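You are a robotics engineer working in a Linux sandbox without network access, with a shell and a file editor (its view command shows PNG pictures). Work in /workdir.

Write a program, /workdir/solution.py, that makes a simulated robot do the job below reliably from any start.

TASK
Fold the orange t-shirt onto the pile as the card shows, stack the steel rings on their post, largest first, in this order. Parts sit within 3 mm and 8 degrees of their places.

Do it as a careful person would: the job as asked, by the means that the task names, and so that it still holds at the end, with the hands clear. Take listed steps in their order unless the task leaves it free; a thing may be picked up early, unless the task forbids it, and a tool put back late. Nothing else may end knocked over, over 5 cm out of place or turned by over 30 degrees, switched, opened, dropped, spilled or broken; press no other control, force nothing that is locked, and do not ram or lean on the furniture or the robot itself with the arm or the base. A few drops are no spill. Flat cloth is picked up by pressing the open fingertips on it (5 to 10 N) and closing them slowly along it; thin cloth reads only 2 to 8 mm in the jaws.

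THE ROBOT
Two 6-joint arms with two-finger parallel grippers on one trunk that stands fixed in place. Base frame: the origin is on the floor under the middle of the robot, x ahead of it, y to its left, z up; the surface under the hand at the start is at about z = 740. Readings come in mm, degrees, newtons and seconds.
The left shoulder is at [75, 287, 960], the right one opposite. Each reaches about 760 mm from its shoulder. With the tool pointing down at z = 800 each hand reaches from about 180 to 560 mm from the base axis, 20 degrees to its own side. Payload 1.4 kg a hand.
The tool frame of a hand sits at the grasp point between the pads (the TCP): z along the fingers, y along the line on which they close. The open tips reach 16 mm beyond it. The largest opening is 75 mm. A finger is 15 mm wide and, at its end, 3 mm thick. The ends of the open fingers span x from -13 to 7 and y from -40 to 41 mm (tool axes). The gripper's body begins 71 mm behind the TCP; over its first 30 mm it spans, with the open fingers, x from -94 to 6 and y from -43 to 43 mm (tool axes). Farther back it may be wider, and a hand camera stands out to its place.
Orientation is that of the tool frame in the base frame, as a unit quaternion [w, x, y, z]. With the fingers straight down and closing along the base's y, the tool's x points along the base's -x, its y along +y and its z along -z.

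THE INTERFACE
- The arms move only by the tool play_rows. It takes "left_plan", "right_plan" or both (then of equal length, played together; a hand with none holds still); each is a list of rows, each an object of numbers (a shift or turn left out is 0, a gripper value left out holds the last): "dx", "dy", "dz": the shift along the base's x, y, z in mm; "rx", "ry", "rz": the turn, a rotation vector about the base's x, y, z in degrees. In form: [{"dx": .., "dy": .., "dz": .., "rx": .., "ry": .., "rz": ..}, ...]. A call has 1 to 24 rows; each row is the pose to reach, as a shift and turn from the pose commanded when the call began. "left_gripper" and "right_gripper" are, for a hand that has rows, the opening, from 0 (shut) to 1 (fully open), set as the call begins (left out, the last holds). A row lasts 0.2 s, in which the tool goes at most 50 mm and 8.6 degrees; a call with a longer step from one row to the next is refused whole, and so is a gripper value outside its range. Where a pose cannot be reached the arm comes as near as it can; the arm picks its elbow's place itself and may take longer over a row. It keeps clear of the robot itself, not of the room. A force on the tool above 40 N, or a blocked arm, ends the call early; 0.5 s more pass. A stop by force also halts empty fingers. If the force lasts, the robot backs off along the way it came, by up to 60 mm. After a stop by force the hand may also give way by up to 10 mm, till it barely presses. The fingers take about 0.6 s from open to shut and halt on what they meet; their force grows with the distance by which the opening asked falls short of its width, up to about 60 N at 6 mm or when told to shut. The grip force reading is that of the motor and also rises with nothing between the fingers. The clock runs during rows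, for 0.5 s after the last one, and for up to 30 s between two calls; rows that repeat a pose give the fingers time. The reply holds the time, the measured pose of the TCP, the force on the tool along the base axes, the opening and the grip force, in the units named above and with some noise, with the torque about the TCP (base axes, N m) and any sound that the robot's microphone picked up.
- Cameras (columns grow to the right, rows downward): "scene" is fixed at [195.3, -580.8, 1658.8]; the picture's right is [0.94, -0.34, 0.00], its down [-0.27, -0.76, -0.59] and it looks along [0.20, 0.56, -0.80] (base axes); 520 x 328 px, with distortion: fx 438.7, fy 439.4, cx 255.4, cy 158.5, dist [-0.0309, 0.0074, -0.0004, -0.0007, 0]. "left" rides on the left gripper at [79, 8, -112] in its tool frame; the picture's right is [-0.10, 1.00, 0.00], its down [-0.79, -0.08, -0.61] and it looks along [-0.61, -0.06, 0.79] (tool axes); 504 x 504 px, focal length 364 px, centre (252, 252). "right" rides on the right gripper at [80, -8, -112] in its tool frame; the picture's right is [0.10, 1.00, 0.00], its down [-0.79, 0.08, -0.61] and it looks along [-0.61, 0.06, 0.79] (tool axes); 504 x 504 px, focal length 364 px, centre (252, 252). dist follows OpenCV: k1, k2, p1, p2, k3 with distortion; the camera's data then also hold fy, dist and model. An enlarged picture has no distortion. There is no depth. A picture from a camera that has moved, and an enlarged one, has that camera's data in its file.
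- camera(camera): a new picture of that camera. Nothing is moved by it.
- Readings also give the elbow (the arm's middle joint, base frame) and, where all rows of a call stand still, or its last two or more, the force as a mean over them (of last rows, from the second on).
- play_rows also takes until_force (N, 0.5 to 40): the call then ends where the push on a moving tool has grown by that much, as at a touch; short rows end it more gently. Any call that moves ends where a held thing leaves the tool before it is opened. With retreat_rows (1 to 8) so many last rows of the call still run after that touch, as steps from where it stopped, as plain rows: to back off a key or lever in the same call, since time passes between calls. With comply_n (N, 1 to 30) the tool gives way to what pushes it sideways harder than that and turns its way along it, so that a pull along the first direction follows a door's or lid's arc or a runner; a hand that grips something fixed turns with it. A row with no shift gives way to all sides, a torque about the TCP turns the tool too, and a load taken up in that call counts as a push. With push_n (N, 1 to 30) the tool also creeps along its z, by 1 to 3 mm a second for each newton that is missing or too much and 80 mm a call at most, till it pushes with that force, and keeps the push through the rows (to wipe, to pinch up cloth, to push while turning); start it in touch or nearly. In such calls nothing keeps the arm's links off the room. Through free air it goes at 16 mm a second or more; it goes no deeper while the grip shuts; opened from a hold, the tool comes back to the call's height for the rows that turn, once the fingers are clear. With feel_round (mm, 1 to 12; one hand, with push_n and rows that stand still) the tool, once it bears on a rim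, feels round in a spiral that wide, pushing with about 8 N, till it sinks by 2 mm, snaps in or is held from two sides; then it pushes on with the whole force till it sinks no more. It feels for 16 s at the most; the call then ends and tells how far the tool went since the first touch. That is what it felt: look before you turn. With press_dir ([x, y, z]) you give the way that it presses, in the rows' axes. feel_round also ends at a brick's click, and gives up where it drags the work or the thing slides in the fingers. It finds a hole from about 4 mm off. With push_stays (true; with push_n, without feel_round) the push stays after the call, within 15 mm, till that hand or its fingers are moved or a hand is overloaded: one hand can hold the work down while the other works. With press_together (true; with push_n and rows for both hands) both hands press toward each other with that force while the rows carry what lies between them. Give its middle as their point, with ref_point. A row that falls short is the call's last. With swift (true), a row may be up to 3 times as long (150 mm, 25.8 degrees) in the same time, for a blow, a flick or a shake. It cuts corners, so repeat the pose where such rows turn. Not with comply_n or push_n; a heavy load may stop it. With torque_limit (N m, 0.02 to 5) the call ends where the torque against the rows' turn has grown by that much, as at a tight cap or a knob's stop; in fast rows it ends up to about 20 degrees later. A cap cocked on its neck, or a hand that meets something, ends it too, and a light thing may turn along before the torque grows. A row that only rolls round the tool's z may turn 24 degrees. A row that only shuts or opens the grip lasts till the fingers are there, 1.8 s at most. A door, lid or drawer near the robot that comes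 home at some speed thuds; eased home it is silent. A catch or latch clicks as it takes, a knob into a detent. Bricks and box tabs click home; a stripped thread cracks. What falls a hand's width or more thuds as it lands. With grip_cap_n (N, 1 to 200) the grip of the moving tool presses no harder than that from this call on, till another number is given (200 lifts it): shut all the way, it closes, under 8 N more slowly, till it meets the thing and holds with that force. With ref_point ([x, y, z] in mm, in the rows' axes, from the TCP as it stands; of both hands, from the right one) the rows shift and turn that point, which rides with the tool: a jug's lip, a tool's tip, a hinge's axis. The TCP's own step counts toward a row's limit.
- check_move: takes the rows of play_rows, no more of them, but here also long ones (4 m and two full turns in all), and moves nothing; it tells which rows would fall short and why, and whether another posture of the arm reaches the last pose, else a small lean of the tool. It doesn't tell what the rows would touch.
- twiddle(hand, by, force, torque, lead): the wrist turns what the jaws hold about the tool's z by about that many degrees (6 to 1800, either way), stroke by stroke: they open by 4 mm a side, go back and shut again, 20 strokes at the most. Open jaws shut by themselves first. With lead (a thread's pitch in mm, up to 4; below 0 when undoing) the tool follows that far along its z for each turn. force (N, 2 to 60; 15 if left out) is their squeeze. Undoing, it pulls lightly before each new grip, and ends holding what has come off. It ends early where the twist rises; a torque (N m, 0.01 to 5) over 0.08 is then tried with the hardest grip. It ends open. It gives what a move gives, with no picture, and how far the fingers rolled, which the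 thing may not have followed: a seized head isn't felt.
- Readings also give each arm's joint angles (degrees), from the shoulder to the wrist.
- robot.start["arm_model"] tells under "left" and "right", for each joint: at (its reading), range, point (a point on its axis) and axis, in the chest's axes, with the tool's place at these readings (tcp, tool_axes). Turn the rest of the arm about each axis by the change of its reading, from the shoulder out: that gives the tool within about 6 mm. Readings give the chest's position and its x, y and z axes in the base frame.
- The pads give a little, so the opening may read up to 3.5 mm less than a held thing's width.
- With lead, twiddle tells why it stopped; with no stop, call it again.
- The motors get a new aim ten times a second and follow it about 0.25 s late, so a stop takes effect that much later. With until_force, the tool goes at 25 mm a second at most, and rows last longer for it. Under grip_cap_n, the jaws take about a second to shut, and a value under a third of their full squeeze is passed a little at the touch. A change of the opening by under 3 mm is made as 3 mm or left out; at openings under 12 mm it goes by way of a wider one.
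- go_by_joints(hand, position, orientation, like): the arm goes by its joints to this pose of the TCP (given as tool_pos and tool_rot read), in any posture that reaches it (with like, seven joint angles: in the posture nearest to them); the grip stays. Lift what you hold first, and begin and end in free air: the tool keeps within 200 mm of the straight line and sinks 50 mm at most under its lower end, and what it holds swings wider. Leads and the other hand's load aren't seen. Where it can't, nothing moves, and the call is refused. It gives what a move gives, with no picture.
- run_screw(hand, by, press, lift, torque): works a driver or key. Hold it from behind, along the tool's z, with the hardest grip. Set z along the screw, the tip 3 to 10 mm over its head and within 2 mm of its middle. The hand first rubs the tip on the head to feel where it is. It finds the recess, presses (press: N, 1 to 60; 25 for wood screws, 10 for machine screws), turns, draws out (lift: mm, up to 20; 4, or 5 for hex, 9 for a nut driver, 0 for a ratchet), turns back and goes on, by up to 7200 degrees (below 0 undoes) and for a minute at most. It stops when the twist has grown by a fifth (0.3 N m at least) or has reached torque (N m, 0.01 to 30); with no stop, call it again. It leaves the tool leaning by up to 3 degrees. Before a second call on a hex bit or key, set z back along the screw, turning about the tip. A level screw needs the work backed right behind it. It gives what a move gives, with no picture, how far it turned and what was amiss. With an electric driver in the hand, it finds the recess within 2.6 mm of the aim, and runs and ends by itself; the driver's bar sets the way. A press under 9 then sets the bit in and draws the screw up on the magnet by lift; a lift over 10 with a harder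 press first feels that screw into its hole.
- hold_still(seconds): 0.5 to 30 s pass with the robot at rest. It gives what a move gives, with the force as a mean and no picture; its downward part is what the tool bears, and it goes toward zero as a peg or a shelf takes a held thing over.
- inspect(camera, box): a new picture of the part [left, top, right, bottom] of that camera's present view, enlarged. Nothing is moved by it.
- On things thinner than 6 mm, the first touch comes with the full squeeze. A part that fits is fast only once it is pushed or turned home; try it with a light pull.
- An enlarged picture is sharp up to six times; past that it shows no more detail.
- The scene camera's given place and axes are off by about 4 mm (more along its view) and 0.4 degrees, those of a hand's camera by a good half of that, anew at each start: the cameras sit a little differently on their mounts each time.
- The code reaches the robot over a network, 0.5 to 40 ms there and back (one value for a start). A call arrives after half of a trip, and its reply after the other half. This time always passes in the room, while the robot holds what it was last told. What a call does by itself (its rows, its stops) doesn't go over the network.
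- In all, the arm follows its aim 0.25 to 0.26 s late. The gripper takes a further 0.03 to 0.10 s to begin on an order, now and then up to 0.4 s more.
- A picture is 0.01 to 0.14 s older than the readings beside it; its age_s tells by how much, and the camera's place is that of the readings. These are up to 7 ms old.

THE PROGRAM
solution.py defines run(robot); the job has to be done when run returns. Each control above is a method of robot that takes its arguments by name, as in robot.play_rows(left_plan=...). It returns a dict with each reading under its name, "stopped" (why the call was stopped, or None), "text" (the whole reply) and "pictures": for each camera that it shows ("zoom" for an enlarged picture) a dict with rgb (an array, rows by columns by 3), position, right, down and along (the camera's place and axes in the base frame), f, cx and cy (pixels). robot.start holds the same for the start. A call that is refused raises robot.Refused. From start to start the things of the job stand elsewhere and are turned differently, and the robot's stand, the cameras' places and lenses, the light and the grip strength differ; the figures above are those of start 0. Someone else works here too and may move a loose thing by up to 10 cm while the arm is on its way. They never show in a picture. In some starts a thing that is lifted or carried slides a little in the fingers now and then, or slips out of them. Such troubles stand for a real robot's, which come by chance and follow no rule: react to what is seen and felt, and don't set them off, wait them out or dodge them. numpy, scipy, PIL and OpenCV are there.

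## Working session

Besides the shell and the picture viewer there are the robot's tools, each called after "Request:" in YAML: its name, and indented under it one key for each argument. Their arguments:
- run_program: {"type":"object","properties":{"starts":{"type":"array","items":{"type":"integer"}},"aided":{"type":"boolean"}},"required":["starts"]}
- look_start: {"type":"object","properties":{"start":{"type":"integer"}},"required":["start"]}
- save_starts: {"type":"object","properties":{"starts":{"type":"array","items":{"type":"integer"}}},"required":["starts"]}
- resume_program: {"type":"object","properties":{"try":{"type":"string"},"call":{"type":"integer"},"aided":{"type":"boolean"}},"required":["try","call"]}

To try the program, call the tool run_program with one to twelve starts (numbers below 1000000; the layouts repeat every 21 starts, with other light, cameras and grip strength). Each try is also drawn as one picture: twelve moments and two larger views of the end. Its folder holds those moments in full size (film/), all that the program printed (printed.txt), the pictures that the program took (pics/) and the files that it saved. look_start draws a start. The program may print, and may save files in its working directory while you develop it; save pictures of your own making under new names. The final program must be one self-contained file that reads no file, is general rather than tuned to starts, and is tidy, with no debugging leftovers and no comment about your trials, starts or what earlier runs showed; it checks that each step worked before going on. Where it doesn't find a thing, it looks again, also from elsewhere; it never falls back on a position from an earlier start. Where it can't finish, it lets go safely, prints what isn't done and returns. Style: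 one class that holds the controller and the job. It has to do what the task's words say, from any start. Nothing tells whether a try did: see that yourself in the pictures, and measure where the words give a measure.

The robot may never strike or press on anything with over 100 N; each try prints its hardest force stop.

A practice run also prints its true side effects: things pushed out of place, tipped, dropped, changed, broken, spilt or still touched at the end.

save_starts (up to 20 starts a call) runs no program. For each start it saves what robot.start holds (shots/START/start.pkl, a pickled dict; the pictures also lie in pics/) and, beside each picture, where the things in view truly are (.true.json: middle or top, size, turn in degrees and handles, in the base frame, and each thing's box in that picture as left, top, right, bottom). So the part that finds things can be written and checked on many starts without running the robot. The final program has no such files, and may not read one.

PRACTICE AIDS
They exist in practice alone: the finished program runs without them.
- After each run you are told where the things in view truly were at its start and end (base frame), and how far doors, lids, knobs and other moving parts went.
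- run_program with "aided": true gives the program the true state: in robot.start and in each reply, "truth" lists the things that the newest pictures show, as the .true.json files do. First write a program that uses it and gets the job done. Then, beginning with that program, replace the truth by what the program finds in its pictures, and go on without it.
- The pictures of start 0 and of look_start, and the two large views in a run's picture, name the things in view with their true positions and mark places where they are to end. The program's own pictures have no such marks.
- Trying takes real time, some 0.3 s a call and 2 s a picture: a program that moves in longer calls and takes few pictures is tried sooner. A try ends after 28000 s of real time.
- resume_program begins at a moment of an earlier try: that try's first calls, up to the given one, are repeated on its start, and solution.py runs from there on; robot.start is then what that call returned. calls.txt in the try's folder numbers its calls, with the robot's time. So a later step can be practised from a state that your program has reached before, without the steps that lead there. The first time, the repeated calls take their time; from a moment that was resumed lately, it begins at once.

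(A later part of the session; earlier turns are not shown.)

Request:
run_program:
  starts: [2019,2043,2067,2089,2113,2136,2158,2180,2203,2209,2234,2249]
  aided: true

```text
start 2019: the program ran to its end; ended at 1384 s after 831 calls; force stops 2, the hardest at 40 N; side effects: none; picture: runs/033_start2019/film.png
truly, at the start (base frame, mm): orange t-shirt middle [422.0, 296.0, 742.0], its own corners (two of the hem, then the upper outer ends) [[202.0, 114.0, 742.0], [180.0, 446.0, 742.0], [519.0, 555.0, 743.0], [553.0, 51.0, 743.0]], the middle of its top edge [624.0, 309.0, 742.0], 100% lying open; large ballast ring middle [537.0, -164.0, 746.0], turned -82.0 degrees; medium ballast ring middle [558.0, -43.0, 746.0], turned 98.0 degrees; small ballast ring middle [642.0, -273.0, 746.0], turned 107.0 degrees; brown carton left bottom flap middle [250.0, -560.0, 748.0], turned to 0.0 degrees (shut 90.0, open 0.0); probe box middle [230.0, -360.0, 755.0], turned -87.0 degrees; brown carton left wall middle [335.0, -560.0, 748.0], turned to 2.0 degrees (shut 90.0, open 0.0); brown carton front bottom flap middle [246.0, -595.0, 742.0], turned to 0.0 degrees (shut 90.0, open 0.0); gauge block box middle [320.0, -360.0, 754.0], turned -94.0 degrees; brown carton middle [335.0, -595.0, 742.0], turned -90.0 degrees; brown carton left top flap middle [420.0, -560.0, 748.0], turned to 0.0 degrees (shut 90.0, open 0.0); load cell box middle [410.0, -360.0, 760.0], turned -85.0 degrees; brown carton front top flap middle [424.0, -595.0, 742.0], turned to 0.0 degrees (shut 90.0, open 0.0); folded orange t-shirt middle [300.0, -141.0, 771.0], turned -90.0 degrees; folded orange t-shirt middle [310.0, -138.0, 750.0], turned -93.0 degrees; brown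 carton back bottom flap middle [246.0, -745.0, 751.0], turned to 0.0 degrees (shut 90.0, open 0.0)
truly, at the end (base frame, mm): orange t-shirt middle [417.0, 208.0, 753.0], its own corners (two of the hem, then the upper outer ends) [[325.0, 287.0, 752.0], [303.0, 153.0, 769.0], [375.0, 212.0, 758.0], [373.0, 206.0, 750.0]], the middle of its top edge [314.0, 232.0, 742.0], 27% lying open; large ballast ring middle [480.0, -82.0, 754.0], turned -32.0 degrees; medium ballast ring middle [480.0, -82.0, 766.0], turned -94.0 degrees; small ballast ring middle [646.0, -300.0, 746.0], turned 116.0 degrees; tiny ballast ring middle [483.0, -242.0, 746.0], turned 168.0 degrees; load cell box middle [410.0, -360.0, 760.0], turned -85.0 degrees; gauge block box middle [320.0, -360.0, 754.0], turned -94.0 degrees; address label middle [561.0, -380.0, 815.0], turned -91.0 degrees; probe box middle [230.0, -360.0, 755.0], turned -87.0 degrees; folded orange t-shirt middle [300.0, -141.0, 771.0], turned -90.0 degrees; label feeder middle [587.0, -380.0, 777.0], turned -91.0 degrees; folded orange t-shirt middle [310.0, -138.0, 750.0], turned -93.0 degrees; brown carton left wall middle [335.0, -560.0, 748.0], turned to 2.0 degrees (shut 90.0, open 0.0); brown carton left top flap middle [420.0, -560.0, 748.0], turned to 0.0 degrees (shut 90.0, open 0.0); brown carton middle [335.0, -595.0, 742.0], turned -90.0 degrees; brown carton front top flap middle [424.0, -595.0, 742.0], turned to 0.0 degrees (shut 90.0, open 0.0)
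truly, parts that move: brown carton left bottom flap turns from 90 (shut) to 0 (open) degrees: 0 at the start, 0 to 0 on the way, 0 at the end; brown carton left wall turns from 90 (shut) to 0 (open) degrees: 2 at the start, 2 to 2 on the way, 2 at the end; brown carton front bottom flap turns from 90 (shut) to 0 (open) degrees: 0 at the start, 0 to 0 on the way, 0 at the end; brown carton left top flap turns from 90 (shut) to 0 (open) degrees: 0 at the start, 0 to 0 on the way, 0 at the end; brown carton front top flap turns from 90 (shut) to 0 (open) degrees: 0 at the start, 0 to 0 on the way, 0 at the end; brown carton back bottom flap turns from 90 (shut) to 0 (open) degrees: 0 at the start, 0 to 0 on the way, 0 at the end; brown carton back wall turns from 90 (shut) to 0 (open) degrees: 178 at the start, 178 to 178 on the way, 178 at the end; brown carton back top flap turns from 90 (shut) to 0 (open) degrees: 0 at the start, 0 to 0 on the way, 0 at the end

start 2043: the program ran to its end; ended at 493 s after 345 calls; force stops 0; side effects: none; picture: runs/033_start2043/film.png
truly, at the start (base frame, mm): orange t-shirt middle [448.0, 327.0, 742.0], its own corners (two of the hem, then the upper outer ends) [[225.0, 150.0, 742.0], [209.0, 483.0, 742.0], [551.0, 585.0, 743.0], [575.0, 81.0, 743.0]], the middle of its top edge [651.0, 337.0, 742.0], 100% lying open; large ballast ring middle [485.0, -200.0, 746.0], turned -3.0 degrees; medium ballast ring middle [566.0, -89.0, 746.0], turned -52.0 degrees; small ballast ring middle [605.0, -170.0, 746.0], turned -39.0 degrees; tiny ballast ring middle [558.0, -278.0, 746.0], turned 44.0 degrees; brown carton left bottom flap middle [250.0, -560.0, 748.0], turned to 0.0 degrees (shut 90.0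, open 0.0); brown carton left wall middle [335.0, -560.0, 748.0], turned to 2.0 degrees (shut 90.0, open 0.0); probe box middle [230.0, -360.0, 755.0], turned -87.0 degrees; brown carton front bottom flap middle [246.0, -595.0, 742.0], turned to 0.0 degrees (shut 90.0, open 0.0); gauge block box middle [320.0, -360.0, 754.0], turned -94.0 degrees; brown carton middle [335.0, -595.0, 742.0], turned -90.0 degrees; folded orange t-shirt middle [292.0, -121.0, 771.0], turned -88.0 degrees; folded orange t-shirt middle [302.0, -116.0, 750.0], turned -91.0 degrees; brown carton left top flap middle [420.0, -560.0, 748.0], turned to 0.0 degrees (shut 90.0, open 0.0); load cell box middle [410.0, -360.0, 760.0], turned -85.0 degrees; brown carton front top flap middle [424.0, -595.0, 742.0], turned to 0.0 degrees (shut 90.0, open 0.0)
truly, at the end (base frame, mm): orange t-shirt middle [430.0, 176.0, 753.0], its own corners (two of the hem, then the upper outer ends) [[375.0, 280.0, 766.0], [329.0, 144.0, 763.0], [411.0, 238.0, 750.0], [381.0, 132.0, 747.0]], the middle of its top edge [326.0, 214.0, 742.0], 25% lying open; large ballast ring middle [480.0, -82.0, 754.0], turned -7.0 degrees; medium ballast ring middle [480.0, -82.0, 766.0], turned 155.0 degrees; small ballast ring middle [480.0, -82.0, 778.0], turned 176.0 degrees; tiny ballast ring middle [480.0, -82.0, 790.0], turned -33.0 degrees; folded orange t-shirt middle [292.0, -121.0, 771.0], turned -88.0 degrees; folded orange t-shirt middle [302.0, -116.0, 750.0], turned -91.0 degrees; folding card middle [738.0, -96.0, 834.0], turned -95.0 degrees; load cell box middle [410.0, -360.0, 760.0], turned -85.0 degrees; address label middle [560.0, -380.0, 815.0], turned -90.0 degrees; label feeder middle [586.0,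 -380.0, 777.0], turned -90.0 degrees; probe box middle [230.0, -360.0, 755.0], turned -87.0 degrees
truly, parts that move: brown carton left bottom flap turns from 90 (shut) to 0 (open) degrees: 0 at the start, 0 to 0 on the way, 0 at the end; brown carton left wall turns from 90 (shut) to 0 (open) degrees: 2 at the start, 2 to 2 on the way, 2 at the end; brown carton front bottom flap turns from 90 (shut) to 0 (open) degrees: 0 at the start, 0 to 0 on the way, 0 at the end; brown carton left top flap turns from 90 (shut) to 0 (open) degrees: 0 at the start, 0 to 0 on the way, 0 at the end; brown carton front top flap turns from 90 (shut) to 0 (open) degrees: 0 at the start, 0 to 0 on the way, 0 at the end; brown carton back bottom flap turns from 90 (shut) to 0 (open) degrees: 0 at the start, 0 to 0 on the way, 0 at the end; brown carton back wall turns from 90 (shut) to 0 (open) degrees: 178 at the start, 178 to 178 on the way, 178 at the end

start 2067: the program ran to its end; ended at 509 s after 353 calls; force stops 0; side effects: none; picture: runs/033_start2067/film.png
truly, at the start (base frame, mm): orange t-shirt middle [412.0, 244.0, 742.0], its own corners (two of the hem, then the upper outer ends) [[181.0, 77.0, 742.0], [181.0, 410.0, 742.0], [527.0, 496.0, 743.0], [527.0, -8.0, 743.0]], the middle of its top edge [615.0, 244.0, 742.0], 100% lying open; large ballast ring middle [488.0, -303.0, 746.0], turned 11.0 degrees; medium ballast ring middle [598.0, -114.0, 746.0], turned 55.0 degrees; small ballast ring middle [600.0, -321.0, 746.0], turned -139.0 degrees; tiny ballast ring middle [522.0, -193.0, 746.0], turned 9.0 degrees; folded orange t-shirt middle [289.0, -177.0, 771.0], turned -85.0 degrees; folded orange t-shirt middle [301.0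, -170.0, 750.0], turned -88.0 degrees; gauge block box middle [320.0, -410.0, 754.0], turned -94.0 degrees; load cell box middle [410.0, -410.0, 760.0], turned -85.0 degrees; probe box middle [230.0, -410.0, 755.0], turned -87.0 degrees; address label middle [560.0, -430.0, 815.0], turned -90.0 degrees; label feeder middle [586.0, -430.0, 777.0], turned -90.0 degrees; folding card middle [740.0, -171.0, 834.0], turned -94.0 degrees
truly, at the end (base frame, mm): orange t-shirt middle [287.0, -196.0, 796.0], its own corners (two of the hem, then the upper outer ends) [[374.0, -96.0, 794.0], [411.0, -219.0, 784.0], [276.0, -143.0, 794.0], [309.0, -192.0, 793.0]], the middle of its top edge [360.0, -193.0, 787.0], 26% lying open; large ballast ring middle [481.0, -132.0, 754.0], turned 14.0 degrees; medium ballast ring middle [481.0, -132.0, 766.0], turned -57.0 degrees; small ballast ring middle [480.0, -133.0, 778.0], turned -150.0 degrees; tiny ballast ring middle [480.0, -133.0, 790.0], turned 60.0 degrees; folded orange t-shirt middle [288.0, -177.0, 771.0], turned -85.0 degrees; folded orange t-shirt middle [301.0, -170.0, 750.0], turned -88.0 degrees; folding card middle [740.0, -171.0, 834.0], turned -94.0 degrees; load cell box middle [410.0, -410.0, 760.0], turned -85.0 degrees; address label middle [560.0, -430.0, 815.0], turned -90.0 degrees; label feeder middle [586.0, -430.0, 777.0], turned -90.0 degrees; gauge block box middle [320.0, -410.0, 754.0], turned -94.0 degrees; probe box middle [230.0, -410.0, 755.0], turned -87.0 degrees
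truly, parts that move: brown carton back bottom flap turns from 90 (shut) to 0 (open) degrees: 0 at the start, 0 to 0 on the way, 0 at the end; brown carton back wall turns from 90 (shut) to 0 (open) degrees: 178 at the start, 178 to 178 on the way, 178 at the end; brown carton back top flap turns from 90 (shut) to 0 (open) degrees: 0 at the start, 0 to 0 on the way, 0 at the end; brown carton left bottom flap turns from 90 (shut) to 0 (open) degrees: 0 at the start, 0 to 0 on the way, 0 at the end; brown carton front bottom flap turns from 90 (shut) to 0 (open) degrees: 0 at the start, 0 to 0 on the way, 0 at the end; brown carton left wall turns from 90 (shut) to 0 (open) degrees: 2 at the start, 2 to 2 on the way, 2 at the end; brown carton left top flap turns from 90 (shut) to 0 (open) degrees: 0 at the start, 0 to 0 on the way, 0 at the end; brown carton front top flap turns from 90 (shut) to 0 (open) degrees: 0 at the start, 0 to 0 on the way, 0 at the end

start 2089: the program ran to its end; ended at 31 s after 20 calls; force stops 0; side effects: none; picture: runs/033_start2089/film.png
truly, at the start (base frame, mm): orange t-shirt middle [420.0, 280.0, 742.0], its own corners (two of the hem, then the upper outer ends) [[200.0, 98.0, 742.0], [178.0, 431.0, 742.0], [518.0, 539.0, 743.0], [551.0, 35.0, 743.0]], the middle of its top edge [622.0, 293.0, 742.0], 100% lying open; large ballast ring middle [503.0, -189.0, 746.0], turned -78.0 degrees; medium ballast ring middle [591.0, -197.0, 746.0], turned -132.0 degrees; small ballast ring middle [607.0, -20.0, 746.0], turned -10.0 degrees; tiny ballast ring middle [414.0, 36.0, 746.0], turned 160.0 degrees; probe box middle [230.0, -360.0, 755.0], turned -87.0 degrees; gauge block box middle [320.0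, -360.0, 754.0], turned -94.0 degrees; brown carton left bottom flap middle [250.0, -560.0, 748.0], turned to 0.0 degrees (shut 90.0, open 0.0); brown carton left wall middle [335.0, -560.0, 748.0], turned to 2.0 degrees (shut 90.0, open 0.0); brown carton front bottom flap middle [246.0, -595.0, 742.0], turned to 0.0 degrees (shut 90.0, open 0.0); load cell box middle [410.0, -360.0, 760.0], turned -85.0 degrees; brown carton middle [335.0, -595.0, 742.0], turned -90.0 degrees; brown carton left top flap middle [420.0, -560.0, 748.0], turned to 0.0 degrees (shut 90.0, open 0.0); brown carton front top flap middle [424.0, -595.0, 742.0], turned to 0.0 degrees (shut 90.0, open 0.0); address label middle [560.0, -380.0, 815.0], turned -90.0 degrees; folded orange t-shirt middle [285.0, -148.0, 771.0], turned -90.0 degrees
truly, at the end (base frame, mm): orange t-shirt middle [420.0, 280.0, 742.0], its own corners (two of the hem, then the upper outer ends) [[200.0, 98.0, 742.0], [178.0, 431.0, 742.0], [518.0, 539.0, 743.0], [551.0, 35.0, 743.0]], the middle of its top edge [622.0, 293.0, 742.0], 100% lying open; large ballast ring middle [503.0, -189.0, 746.0], turned -78.0 degrees; medium ballast ring middle [591.0, -197.0, 746.0], turned -132.0 degrees; small ballast ring middle [607.0, -20.0, 746.0], turned -10.0 degrees; tiny ballast ring middle [414.0, 36.0, 746.0], turned 160.0 degrees; brown carton left bottom flap middle [250.0, -560.0, 748.0], turned to 0.0 degrees (shut 90.0, open 0.0); brown carton front bottom flap middle [246.0, -595.0, 742.0], turned to 0.0 degrees (shut 90.0, open 0.0); folding card middle [728.0, -127.0, 834.0], turned -88.0 degrees; folded orange t-shirt middle [295.0, -144.0, 750.0], turned -92.0 degrees; brown carton left wall middle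 [335.0, -560.0, 748.0], turned to 2.0 degrees (shut 90.0, open 0.0); probe box middle [230.0, -360.0, 755.0], turned -87.0 degrees; folded orange t-shirt middle [285.0, -148.0, 771.0], turned -90.0 degrees; brown carton middle [335.0, -595.0, 742.0], turned -90.0 degrees; gauge block box middle [320.0, -360.0, 754.0], turned -94.0 degrees; brown carton left top flap middle [420.0, -560.0, 748.0], turned to 0.0 degrees (shut 90.0, open 0.0); brown carton back bottom flap middle [246.0, -745.0, 751.0], turned to 0.0 degrees (shut 90.0, open 0.0)
truly, parts that move: brown carton left bottom flap turns from 90 (shut) to 0 (open) degrees: 0 at the start, 0 to 0 on the way, 0 at the end; brown carton left wall turns from 90 (shut) to 0 (open) degrees: 2 at the start, 2 to 2 on the way, 2 at the end; brown carton front bottom flap turns from 90 (shut) to 0 (open) degrees: 0 at the start, 0 to 0 on the way, 0 at the end; brown carton left top flap turns from 90 (shut) to 0 (open) degrees: 0 at the start, 0 to 0 on the way, 0 at the end; brown carton front top flap turns from 90 (shut) to 0 (open) degrees: 0 at the start, 0 to 0 on the way, 0 at the end; brown carton back bottom flap turns from 90 (shut) to 0 (open) degrees: 0 at the start, 0 to 0 on the way, 0 at the end

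start 2113: the program ran to its end; ended at 543 s after 342 calls; force stops 0; side effects: none; picture: runs/033_start2113/film.png
truly, at the start (base frame, mm): orange t-shirt middle [422.0, 263.0, 742.0], its own corners (two of the hem, then the upper outer ends) [[208.0, 74.0, 742.0], [175.0, 406.0, 742.0], [512.0, 525.0, 743.0], [561.0, 23.0, 743.0]], the middle of its top edge [624.0, 283.0, 742.0], 100% lying open; large ballast ring middle [539.0, -214.0, 746.0], turned 6.0 degrees; medium ballast ring middle [605.0, -102.0, 746.0], turned -100.0 degrees; small ballast ring middle [545.0, -324.0, 746.0], turned 140.0 degrees; tiny ballast ring middle [471.0, -325.0, 746.0], turned -75.0 degrees; probe box middle [230.0, -410.0, 755.0], turned -87.0 degrees; gauge block box middle [320.0, -410.0, 754.0], turned -94.0 degrees; brown carton left bottom flap middle [250.0, -610.0, 748.0], turned to 0.0 degrees (shut 90.0, open 0.0); brown carton left wall middle [335.0, -610.0, 748.0], turned to 2.0 degrees (shut 90.0, open 0.0); brown carton front bottom flap middle [246.0, -645.0, 742.0], turned to 0.0 degrees (shut 90.0, open 0.0); load cell box middle [410.0, -410.0, 760.0], turned -85.0 degrees; brown carton middle [335.0, -645.0, 742.0], turned -90.0 degrees; brown carton left top flap middle [420.0, -610.0, 748.0], turned to 0.0 degrees (shut 90.0, open 0.0); folded orange t-shirt middle [295.0, -171.0, 771.0], turned -89.0 degrees; folded orange t-shirt middle [305.0, -167.0, 750.0], turned -92.0 degrees; brown carton front top flap middle [424.0, -645.0, 742.0], turned to 0.0 degrees (shut 90.0, open 0.0)
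truly, at the end (base frame, mm): orange t-shirt middle [285.0, -154.0, 796.0], its own corners (two of the hem, then the upper outer ends) [[388.0, -145.0, 788.0], [378.0, -190.0, 796.0], [311.0, -159.0, 803.0], [306.0, -163.0, 806.0]], the middle of its top edge [368.0, -170.0, 810.0], 25% lying open; large ballast ring middle [481.0, -132.0, 754.0], turned 97.0 degrees; medium ballast ring middle [480.0, -132.0, 766.0], turned 125.0 degrees; small ballast ring middle [479.0, -132.0, 778.0], turned 93.0 degrees; tiny ballast ring middle [479.0, -132.0, 790.0], turned -87.0 degrees; folded orange t-shirt middle [295.0, -171.0, 771.0], turned -89.0 degrees; folded orange t-shirt middle [305.0, -167.0, 750.0], turned -92.0 degrees; folding card middle [739.0, -195.0, 834.0], turned -88.0 degrees; load cell box middle [410.0, -410.0, 760.0], turned -85.0 degrees; address label middle [560.0, -430.0, 815.0], turned -90.0 degrees; label feeder middle [586.0, -430.0, 777.0], turned -90.0 degrees; gauge block box middle [320.0, -410.0, 754.0], turned -94.0 degrees; probe box middle [230.0, -410.0, 755.0], turned -87.0 degrees
truly, parts that move: brown carton left bottom flap turns from 90 (shut) to 0 (open) degrees: 0 at the start, 0 to 0 on the way, 0 at the end; brown carton left wall turns from 90 (shut) to 0 (open) degrees: 2 at the start, 2 to 2 on the way, 2 at the end; brown carton front bottom flap turns from 90 (shut) to 0 (open) degrees: 0 at the start, 0 to 0 on the way, 0 at the end; brown carton left top flap turns from 90 (shut) to 0 (open) degrees: 0 at the start, 0 to 0 on the way, 0 at the end; brown carton front top flap turns from 90 (shut) to 0 (open) degrees: 0 at the start, 0 to 0 on the way, 0 at the end; brown carton back bottom flap turns from 90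 (shut) to 0 (open) degrees: 0 at the start, 0 to 0 on the way, 0 at the end

start 2136: the program ran to its end; ended at 474 s after 313 calls; force stops 0; side effects: none; picture: runs/033_start2136/film.png
truly, at the start (base frame, mm): orange t-shirt middle [412.0, 257.0, 742.0], its own corners (two of the hem, then the upper outer ends) [[185.0, 85.0, 742.0], [176.0, 417.0, 742.0], [520.0, 512.0, 743.0], [534.0, 8.0, 743.0]], the middle of its top edge [615.0, 262.0, 742.0], 100% lying open; large ballast ring middle [493.0, -220.0, 746.0], turned -93.0 degrees; medium ballast ring middle [603.0, -135.0, 746.0], turned 171.0 degrees; small ballast ring middle [517.0, -305.0, 746.0], turned -16.0 degrees; tiny ballast ring middle [571.0, -230.0, 746.0], turned -140.0 degrees; folded orange t-shirt middle [290.0, -198.0, 771.0], turned -87.0 degrees; folded orange t-shirt middle [301.0, -193.0, 750.0], turned -90.0 degrees; gauge block box middle [320.0, -410.0, 754.0], turned -94.0 degrees; load cell box middle [410.0, -410.0, 760.0], turned -85.0 degrees; address label middle [560.0, -430.0, 815.0], turned -90.0 degrees; label feeder middle [586.0, -430.0, 777.0], turned -90.0 degrees
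truly, at the end (base frame, mm): orange t-shirt middle [266.0, -142.0, 782.0], its own corners (two of the hem, then the upper outer ends) [[292.0, 11.0, 757.0], [371.0, -60.0, 749.0], [271.0, -267.0, 783.0], [198.0, -47.0, 752.0]], the middle of its top edge [372.0, -186.0, 783.0], 36% lying open; large ballast ring middle [480.0, -132.0, 754.0], turned -74.0 degrees; medium ballast ring middle [479.0, -132.0, 766.0], turned 120.0 degrees; small ballast ring middle [480.0, -132.0, 778.0], turned 8.0 degrees; tiny ballast ring middle [480.0, -132.0, 790.0], turned 157.0 degrees; folded orange t-shirt middle [290.0, -198.0, 771.0], turned -88.0 degrees; folded orange t-shirt middle [301.0, -193.0, 750.0], turned -90.0 degrees; folding card middle [731.0, -174.0, 834.0], turned -88.0 degrees; load cell box middle [410.0, -410.0, 760.0], turned -85.0 degrees; address label middle [560.0, -430.0, 815.0], turned -90.0 degrees; label feeder middle [586.0, -430.0, 777.0], turned -90.0 degrees; gauge block box middle [320.0, -410.0, 754.0], turned -94.0 degrees
truly, parts that move: brown carton left wall turns from 90 (shut) to 0 (open) degrees: 2 at the start, 2 to 2 on the way, 2 at the end; brown carton left top flap turns from 90 (shut) to 0 (open) degrees: 0 at the start, 0 to 0 on the way, 0 at the end; brown carton left bottom flap turns from 90 (shut) to 0 (open) degrees: 0 at the start, 0 to 0 on the way, 0 at the end; brown carton front bottom flap turns from 90 (shut) to 0 (open) degrees: 0 at the start, 0 to 0 on the way, 0 at the end; brown carton front top flap turns from 90 (shut) to 0 (open) degrees: 0 at the start, 0 to 0 on the way, 0 at the end

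start 2158: the program ran to its end; ended at 558 s after 362 calls; force stops 0; side effects: none; picture: runs/033_start2158/film.png
truly, at the start (base frame, mm): orange t-shirt middle [435.0, 258.0, 742.0], its own corners (two of the hem, then the upper outer ends) [[214.0, 78.0, 742.0], [194.0, 410.0, 742.0], [534.0, 517.0, 743.0], [566.0, 14.0, 743.0]], the middle of its top edge [637.0, 271.0, 742.0], 100% lying open; large ballast ring middle [538.0, -285.0, 746.0], turned -8.0 degrees; medium ballast ring middle [595.0, -79.0, 746.0], turned -169.0 degrees; small ballast ring middle [619.0, -290.0, 746.0], turned -112.0 degrees; tiny ballast ring middle [569.0, -182.0, 746.0], turned 118.0 degrees; probe box middle [230.0, -410.0, 755.0], turned -87.0 degrees; gauge block box middle [320.0, -410.0, 754.0], turned -94.0 degrees; brown carton left bottom flap middle [250.0, -610.0, 748.0], turned to 0.0 degrees (shut 90.0, open 0.0); brown carton left wall middle [335.0, -610.0, 748.0], turned to 2.0 degrees (shut 90.0, open 0.0); brown carton front bottom flap middle [246.0, -645.0, 742.0], turned to 0.0 degrees (shut 90.0, open 0.0); load cell box middle [410.0, -410.0, 760.0], turned -85.0 degrees; brown carton middle [335.0, -645.0, 742.0], turned -90.0 degrees; brown carton left top flap middle [420.0, -610.0, 748.0], turned to 0.0 degrees (shut 90.0, open 0.0); brown carton front top flap middle [424.0, -645.0, 742.0], turned to 0.0 degrees (shut 90.0, open 0.0); folded orange t-shirt middle [297.0, -204.0, 771.0], turned -89.0 degrees; address label middle [560.0, -430.0, 815.0], turned -90.0 degrees
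truly, at the end (base frame, mm): orange t-shirt middle [288.0, -228.0, 796.0], its own corners (two of the hem, then the upper outer ends) [[387.0, -176.0, 803.0], [388.0, -277.0, 788.0], [300.0, -177.0, 791.0], [313.0, -221.0, 795.0]], the middle of its top edge [377.0, -206.0, 789.0], 24% lying open; large ballast ring middle [480.0, -132.0, 754.0], turned -50.0 degrees; medium ballast ring middle [480.0, -133.0, 766.0], turned 57.0 degrees; small ballast ring middle [479.0, -132.0, 778.0], turned -110.0 degrees; tiny ballast ring middle [480.0, -132.0, 790.0], turned -137.0 degrees; folded orange t-shirt middle [297.0, -204.0, 771.0], turned -89.0 degrees; folded orange t-shirt middle [307.0, -200.0, 750.0], turned -92.0 degrees; folding card middle [751.0, -189.0, 834.0], turned -90.0 degrees; load cell box middle [410.0, -410.0, 760.0], turned -85.0 degrees; address label middle [560.0, -430.0, 815.0], turned -90.0 degrees; label feeder middle [586.0, -430.0, 777.0], turned -90.0 degrees; gauge block box middle [320.0, -410.0, 754.0], turned -94.0 degrees
truly, parts that move: brown carton left bottom flap turns from 90 (shut) to 0 (open) degrees: 0 at the start, 0 to 0 on the way, 0 at the end; brown carton left wall turns from 90 (shut) to 0 (open) degrees: 2 at the start, 2 to 2 on the way, 2 at the end; brown carton front bottom flap turns from 90 (shut) to 0 (open) degrees: 0 at the start, 0 to 0 on the way, 0 at the end; brown carton left top flap turns from 90 (shut) to 0 (open) degrees: 0 at the start, 0 to 0 on the way, 0 at the end; brown carton front top flap turns from 90 (shut) to 0 (open) degrees: 0 at the start, 0 to 0 on the way, 0 at the end

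start 2180: the program ran to its end; ended at 822 s after 521 calls; force stops 0; side effects: none; picture: runs/033_start2180/film.png
truly, at the start (base frame, mm): orange t-shirt middle [422.0, 244.0, 742.0], its own corners (two of the hem, then the upper outer ends) [[202.0, 63.0, 742.0], [180.0, 396.0, 742.0], [520.0, 504.0, 743.0], [553.0, 0.0, 743.0]], the middle of its top edge [624.0, 257.0, 742.0], 100% lying open; large ballast ring middle [518.0, -225.0, 746.0], turned 117.0 degrees; medium ballast ring middle [516.0, -325.0, 746.0], turned -9.0 degrees; small ballast ring middle [510.0, -52.0, 746.0], turned -176.0 degrees; tiny ballast ring middle [576.0, -147.0, 746.0], turned 19.0 degrees; folded orange t-shirt middle [295.0, -155.0, 771.0], turned -95.0 degrees; folded orange t-shirt middle [305.0, -157.0, 750.0], turned -97.0 degrees; gauge block box middle [320.0, -410.0, 754.0], turned -94.0 degrees; load cell box middle [410.0, -410.0, 760.0], turned -85.0 degrees; probe box middle [230.0, -410.0, 755.0], turned -87.0 degrees; address label middle [560.0, -430.0, 815.0], turned -90.0 degrees; label feeder middle [586.0, -430.0, 777.0], turned -90.0 degrees; folding card middle [724.0, -195.0, 834.0], turned -89.0 degrees; brown carton left wall middle [335.0, -610.0, 748.0], turned to 2.0 degrees (shut 90.0, open 0.0)
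truly, at the end (base frame, mm): orange t-shirt middle [287.0, -121.0, 787.0], its own corners (two of the hem, then the upper outer ends) [[275.0, 30.0, 744.0], [352.0, -10.0, 747.0], [319.0, -139.0, 789.0], [316.0, -178.0, 787.0]], the middle of its top edge [393.0, -169.0, 783.0], 32% lying open; large ballast ring middle [481.0, -132.0, 754.0], turned 36.0 degrees; medium ballast ring middle [479.0, -132.0, 766.0], turned -101.0 degrees; small ballast ring middle [481.0, -132.0, 778.0], turned 37.0 degrees; tiny ballast ring middle [480.0, -132.0, 790.0], turned -115.0 degrees; folded orange t-shirt middle [295.0, -155.0, 771.0], turned -95.0 degrees; folded orange t-shirt middle [305.0, -157.0, 750.0], turned -97.0 degrees; folding card middle [724.0, -195.0, 834.0], turned -89.0 degrees; load cell box middle [410.0, -410.0, 760.0], turned -85.0 degrees; address label middle [560.0, -430.0, 815.0], turned -90.0 degrees; label feeder middle [586.0, -430.0, 777.0], turned -90.0 degrees; gauge block box middle [320.0, -410.0, 754.0], turned -94.0 degrees; probe box middle [230.0, -410.0, 755.0], turned -87.0 degrees
truly, parts that move: brown carton left wall turns from 90 (shut) to 0 (open) degrees: 2 at the start, 2 to 2 on the way, 2 at the end; brown carton left top flap turns from 90 (shut) to 0 (open) degrees: 0 at the start, 0 to 0 on the way, 0 at the end; brown carton front top flap turns from 90 (shut) to 0 (open) degrees: 0 at the start, 0 to 0 on the way, 0 at the end; brown carton left bottom flap turns from 90 (shut) to 0 (open) degrees: 0 at the start, 0 to 0 on the way, 0 at the end; brown carton front bottom flap turns from 90 (shut) to 0 (open) degrees: 0 at the start, 0 to 0 on the way, 0 at the end

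start 2203: the program ran to its end; ended at 568 s after 382 calls; force stops 0; side effects: none; picture: runs/033_start2203/film.png
truly, at the start (base frame, mm): orange t-shirt middle [415.0, 208.0, 742.0], its own corners (two of the hem, then the upper outer ends) [[191.0, 32.0, 742.0], [177.0, 365.0, 742.0], [519.0, 465.0, 743.0], [540.0, -39.0, 743.0]], the middle of its top edge [618.0, 217.0, 742.0], 100% lying open; large ballast ring middle [540.0, -295.0, 746.0], turned -19.0 degrees; medium ballast ring middle [658.0, -5.0, 746.0], turned -61.0 degrees; small ballast ring middle [620.0, -196.0, 746.0], turned 16.0 degrees; tiny ballast ring middle [490.0, -411.0, 746.0], turned -135.0 degrees; folded orange t-shirt middle [305.0, -254.0, 771.0], turned -84.0 degrees; folded orange t-shirt middle [317.0, -246.0, 750.0], turned -86.0 degrees; gauge block box middle [320.0, -460.0, 754.0], turned -94.0 degrees; probe box middle [230.0, -460.0, 755.0], turned -87.0 degrees; load cell box middle [410.0, -460.0, 760.0], turned -85.0 degrees; address label middle [560.0, -480.0, 815.0], turned -90.0 degrees
truly, at the end (base frame, mm): orange t-shirt middle [409.0, 206.0, 752.0], its own corners (two of the hem, then the upper outer ends) [[352.0, 324.0, 760.0], [305.0, 176.0, 773.0], [398.0, 270.0, 749.0], [367.0, 157.0, 751.0]], the middle of its top edge [303.0, 241.0, 742.0], 28% lying open; large ballast ring middle [481.0, -182.0, 754.0], turned -85.0 degrees; medium ballast ring middle [480.0, -182.0, 766.0], turned -171.0 degrees; small ballast ring middle [480.0, -182.0, 778.0], turned -39.0 degrees; tiny ballast ring middle [480.0, -182.0, 790.0], turned -52.0 degrees; folded orange t-shirt middle [305.0, -254.0, 771.0], turned -84.0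 degrees; folded orange t-shirt middle [317.0, -246.0, 750.0], turned -86.0 degrees; folding card middle [739.0, -205.0, 834.0], turned -90.0 degrees; load cell box middle [410.0, -460.0, 760.0], turned -85.0 degrees; address label middle [560.0, -480.0, 815.0], turned -90.0 degrees; label feeder middle [586.0, -480.0, 777.0], turned -90.0 degrees; gauge block box middle [320.0, -460.0, 754.0], turned -94.0 degrees; probe box middle [230.0, -460.0, 755.0], turned -87.0 degrees
truly, parts that move: brown carton left wall turns from 90 (shut) to 0 (open) degrees: 2 at the start, 2 to 2 on the way, 2 at the end; brown carton left bottom flap turns from 90 (shut) to 0 (open) degrees: 0 at the start, 0 to 0 on the way, 0 at the end; brown carton front bottom flap turns from 90 (shut) to 0 (open) degrees: 0 at the start, 0 to 0 on the way, 0 at the end; brown carton left top flap turns from 90 (shut) to 0 (open) degrees: 0 at the start, 0 to 0 on the way, 0 at the end; brown carton front top flap turns from 90 (shut) to 0 (open) degrees: 0 at the start, 0 to 0 on the way, 0 at the end

start 2209: the program ran to its end; ended at 602 s after 393 calls; force stops 0; side effects: none; picture: runs/033_start2209/film.png
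truly, at the start (base frame, mm): orange t-shirt middle [446.0, 179.0, 742.0], its own corners (two of the hem, then the upper outer ends) [[228.0, -4.0, 742.0], [203.0, 328.0, 742.0], [542.0, 440.0, 743.0], [580.0, -64.0, 743.0]], the middle of its top edge [648.0, 195.0, 742.0], 100% lying open; large ballast ring middle [530.0, -280.0, 746.0], turned -90.0 degrees; medium ballast ring middle [640.0, -117.0, 746.0], turned 70.0 degrees; small ballast ring middle [604.0, -238.0, 746.0], turned 67.0 degrees; tiny ballast ring middle [541.0, -379.0, 746.0], turned 68.0 degrees; folded orange t-shirt middle [341.0, -236.0, 771.0], turned -87.0 degrees; folded orange t-shirt middle [352.0, -230.0, 750.0], turned -90.0 degrees; gauge block box middle [370.0, -460.0, 754.0], turned -94.0 degrees; probe box middle [280.0, -460.0, 755.0], turned -87.0 degrees; load cell box middle [460.0, -460.0, 760.0], turned -85.0 degrees; address label middle [610.0, -480.0, 815.0], turned -90.0 degrees
truly, at the end (base frame, mm): orange t-shirt middle [312.0, -254.0, 797.0], its own corners (two of the hem, then the upper outer ends) [[419.0, -174.0, 794.0], [415.0, -293.0, 783.0], [341.0, -233.0, 786.0], [340.0, -252.0, 799.0]], the middle of its top edge [414.0, -229.0, 783.0], 25% lying open; large ballast ring middle [531.0, -182.0, 754.0], turned -159.0 degrees; medium ballast ring middle [530.0, -182.0, 766.0], turned -109.0 degrees; small ballast ring middle [530.0, -182.0, 778.0], turned 160.0 degrees; tiny ballast ring middle [530.0, -182.0, 790.0], turned -70.0 degrees; folded orange t-shirt middle [341.0, -236.0, 771.0], turned -87.0 degrees; folded orange t-shirt middle [352.0, -230.0, 750.0], turned -90.0 degrees; folding card middle [776.0, -248.0, 834.0], turned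 -91.0 degrees; load cell box middle [460.0, -460.0, 760.0], turned -85.0 degrees; address label middle [610.0, -480.0, 815.0], turned -90.0 degrees; label feeder middle [636.0, -480.0, 777.0], turned -90.0 degrees; gauge block box middle [370.0, -460.0, 754.0], turned -94.0 degrees; probe box middle [280.0, -460.0, 755.0], turned -87.0 degrees
truly, parts that move: brown carton left bottom flap turns from 90 (shut) to 0 (open) degrees: 0 at the start, 0 to 0 on the way, 0 at the end; brown carton front bottom flap turns from 90 (shut) to 0 (open) degrees: 0 at the start, 0 to 0 on the way, 0 at the end; brown carton left wall turns from 90 (shut) to 0 (open) degrees: 2 at the start, 2 to 2 on the way, 2 at the end; brown carton left top flap turns from 90 (shut) to 0 (open) degrees: 0 at the start, 0 to 0 on the way, 0 at the end; brown carton front top flap turns from 90 (shut) to 0 (open) degrees: 0 at the start, 0 to 0 on the way, 0 at the end

start 2234: the program ran to its end; ended at 1162 s after 711 calls; force stops 0; side effects: none; picture: runs/033_start2234/film.png
truly, at the start (base frame, mm): orange t-shirt middle [410.0, 299.0, 742.0], its own corners (two of the hem, then the upper outer ends) [[194.0, 112.0, 742.0], [165.0, 444.0, 742.0], [502.0, 560.0, 743.0], [546.0, 57.0, 743.0]], the middle of its top edge [612.0, 316.0, 742.0], 100% lying open; large ballast ring middle [578.0, -138.0, 746.0], turned 79.0 degrees; medium ballast ring middle [623.0, 83.0, 746.0], turned -89.0 degrees; small ballast ring middle [494.0, -263.0, 746.0], turned -98.0 degrees; tiny ballast ring middle [567.0, -254.0, 746.0], turned -172.0 degrees; probe box middle [230.0, -360.0, 755.0], turned -87.0 degrees; brown carton left bottom flap middle [250.0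, -560.0, 748.0], turned to 0.0 degrees (shut 90.0, open 0.0); gauge block box middle [320.0, -360.0, 754.0], turned -94.0 degrees; brown carton left wall middle [335.0, -560.0, 748.0], turned to 2.0 degrees (shut 90.0, open 0.0); brown carton front bottom flap middle [246.0, -595.0, 742.0], turned to 0.0 degrees (shut 90.0, open 0.0); brown carton middle [335.0, -595.0, 742.0], turned -90.0 degrees; load cell box middle [410.0, -360.0, 760.0], turned -85.0 degrees; brown carton left top flap middle [420.0, -560.0, 748.0], turned to 0.0 degrees (shut 90.0, open 0.0); brown carton front top flap middle [424.0, -595.0, 742.0], turned to 0.0 degrees (shut 90.0, open 0.0); address label middle [560.0, -380.0, 815.0], turned -90.0 degrees; folded orange t-shirt middle [297.0, -151.0, 771.0], turned -90.0 degrees
truly, at the end (base frame, mm): orange t-shirt middle [410.0, 217.0, 754.0], its own corners (two of the hem, then the upper outer ends) [[307.0, 319.0, 745.0], [301.0, 162.0, 768.0], [387.0, 266.0, 750.0], [382.0, 216.0, 755.0]], the middle of its top edge [309.0, 222.0, 742.0], 25% lying open; large ballast ring middle [480.0, -82.0, 754.0], turned -111.0 degrees; medium ballast ring middle [480.0, -82.0, 766.0], turned 136.0 degrees; small ballast ring middle [480.0, -82.0, 778.0], turned -177.0 degrees; tiny ballast ring middle [480.0, -82.0, 790.0], turned 112.0 degrees; folded orange t-shirt middle [297.0, -151.0, 771.0], turned -90.0 degrees; folded orange t-shirt middle [307.0, -148.0, 750.0], turned -93.0 degrees; folding card middle [748.0, -47.0, 834.0], turned -88.0 degrees; load cell box middle [410.0, -360.0, 760.0], turned -85.0 degrees; label feeder middle [586.0, -380.0, 777.0], turned -90.0 degrees
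truly, parts that move: brown carton left bottom flap turns from 90 (shut) to 0 (open) degrees: 0 at the start, 0 to 0 on the way, 0 at the end; brown carton left wall turns from 90 (shut) to 0 (open) degrees: 2 at the start, 2 to 2 on the way, 2 at the end; brown carton front bottom flap turns from 90 (shut) to 0 (open) degrees: 0 at the start, 0 to 0 on the way, 0 at the end; brown carton left top flap turns from 90 (shut) to 0 (open) degrees: 0 at the start, 0 to 0 on the way, 0 at the end; brown carton front top flap turns from 90 (shut) to 0 (open) degrees: 0 at the start, 0 to 0 on the way, 0 at the end; brown carton back bottom flap turns from 90 (shut) to 0 (open) degrees: 0 at the start, 0 to 0 on the way, 0 at the end; brown carton back wall turns from 90 (shut) to 0 (open) degrees: 178 at the start, 178 to 178 on the way, 178 at the end; brown carton back top flap turns from 90 (shut) to 0 (open) degrees: 0 at the start, 0 to 0 on the way, 0 at the end

start 2249: the program ran to its end; ended at 725 s after 471 calls; force stops 0; side effects: none; picture: runs/033_start2249/film.png
truly, at the start (base frame, mm): orange t-shirt middle [416.0, 297.0, 742.0], its own corners (two of the hem, then the upper outer ends) [[206.0, 103.0, 742.0], [166.0, 434.0, 742.0], [499.0, 561.0, 743.0], [561.0, 60.0, 743.0]], the middle of its top edge [617.0, 322.0, 742.0], 100% lying open; large ballast ring middle [490.0, -164.0, 746.0], turned -93.0 degrees; medium ballast ring middle [565.0, -47.0, 746.0], turned 99.0 degrees; small ballast ring middle [403.0, 33.0, 746.0], turned -107.0 degrees; tiny ballast ring middle [533.0, -235.0, 746.0], turned 107.0 degrees; probe box middle [230.0, -360.0, 755.0], turned -87.0 degrees; brown carton left bottom flap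 middle [250.0, -560.0, 748.0], turned to 0.0 degrees (shut 90.0, open 0.0); gauge block box middle [320.0, -360.0, 754.0], turned -94.0 degrees; brown carton left wall middle [335.0, -560.0, 748.0], turned to 2.0 degrees (shut 90.0, open 0.0); brown carton front bottom flap middle [246.0, -595.0, 742.0], turned to 0.0 degrees (shut 90.0, open 0.0); brown carton middle [335.0, -595.0, 742.0], turned -90.0 degrees; load cell box middle [410.0, -360.0, 760.0], turned -85.0 degrees; brown carton left top flap middle [420.0, -560.0, 748.0], turned to 0.0 degrees (shut 90.0, open 0.0); brown carton front top flap middle [424.0, -595.0, 742.0], turned to 0.0 degrees (shut 90.0, open 0.0); address label middle [560.0, -380.0, 815.0], turned -90.0 degrees; brown carton back bottom flap middle [246.0, -745.0, 751.0], turned to 0.0 degrees (shut 90.0, open 0.0)
truly, at the end (base frame, mm): orange t-shirt middle [268.0, -205.0, 794.0], its own corners (two of the hem, then the upper outer ends) [[368.0, -125.0, 789.0], [365.0, -253.0, 785.0], [278.0, -173.0, 792.0], [292.0, -157.0, 800.0]], the middle of its top edge [356.0, -194.0, 787.0], 24% lying open; large ballast ring middle [481.0, -82.0, 754.0], turned 20.0 degrees; medium ballast ring middle [481.0, -82.0, 766.0], turned 80.0 degrees; small ballast ring middle [480.0, -82.0, 778.0], turned -83.0 degrees; tiny ballast ring middle [480.0, -82.0, 790.0], turned 80.0 degrees; folded orange t-shirt middle [288.0, -162.0, 771.0], turned -86.0 degrees; folded orange t-shirt middle [300.0, -155.0, 750.0], turned -88.0 degrees; folding card middle [736.0, -97.0, 834.0], turned -95.0 degrees; load cell box middle [410.0, -360.0, 760.0], turned -85.0 degrees; label feeder middle [586.0, -380.0, 777.0], turned -90.0 degrees; gauge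 block box middle [320.0, -360.0, 754.0], turned -94.0 degrees; probe box middle [230.0, -360.0, 755.0], turned -87.0 degrees
truly, parts that move: brown carton left bottom flap turns from 90 (shut) to 0 (open) degrees: 0 at the start, 0 to 0 on the way, 0 at the end; brown carton left wall turns from 90 (shut) to 0 (open) degrees: 2 at the start, 2 to 2 on the way, 2 at the end; brown carton front bottom flap turns from 90 (shut) to 0 (open) degrees: 0 at the start, 0 to 0 on the way, 0 at the end; brown carton left top flap turns from 90 (shut) to 0 (open) degrees: 0 at the start, 0 to 0 on the way, 0 at the end; brown carton front top flap turns from 90 (shut) to 0 (open) degrees: 0 at the start, 0 to 0 on the way, 0 at the end; brown carton back bottom flap turns from 90 (shut) to 0 (open) degrees: 0 at the start, 0 to 0 on the way, 0 at the end; brown carton back wall turns from 90 (shut) to 0 (open) degrees: 178 at the start, 178 to 178 on the way, 178 at the end; brown carton back top flap turns from 90 (shut) to 0 (open) degrees: 0 at the start, 0 to 0 on the way, 0 at the end
```

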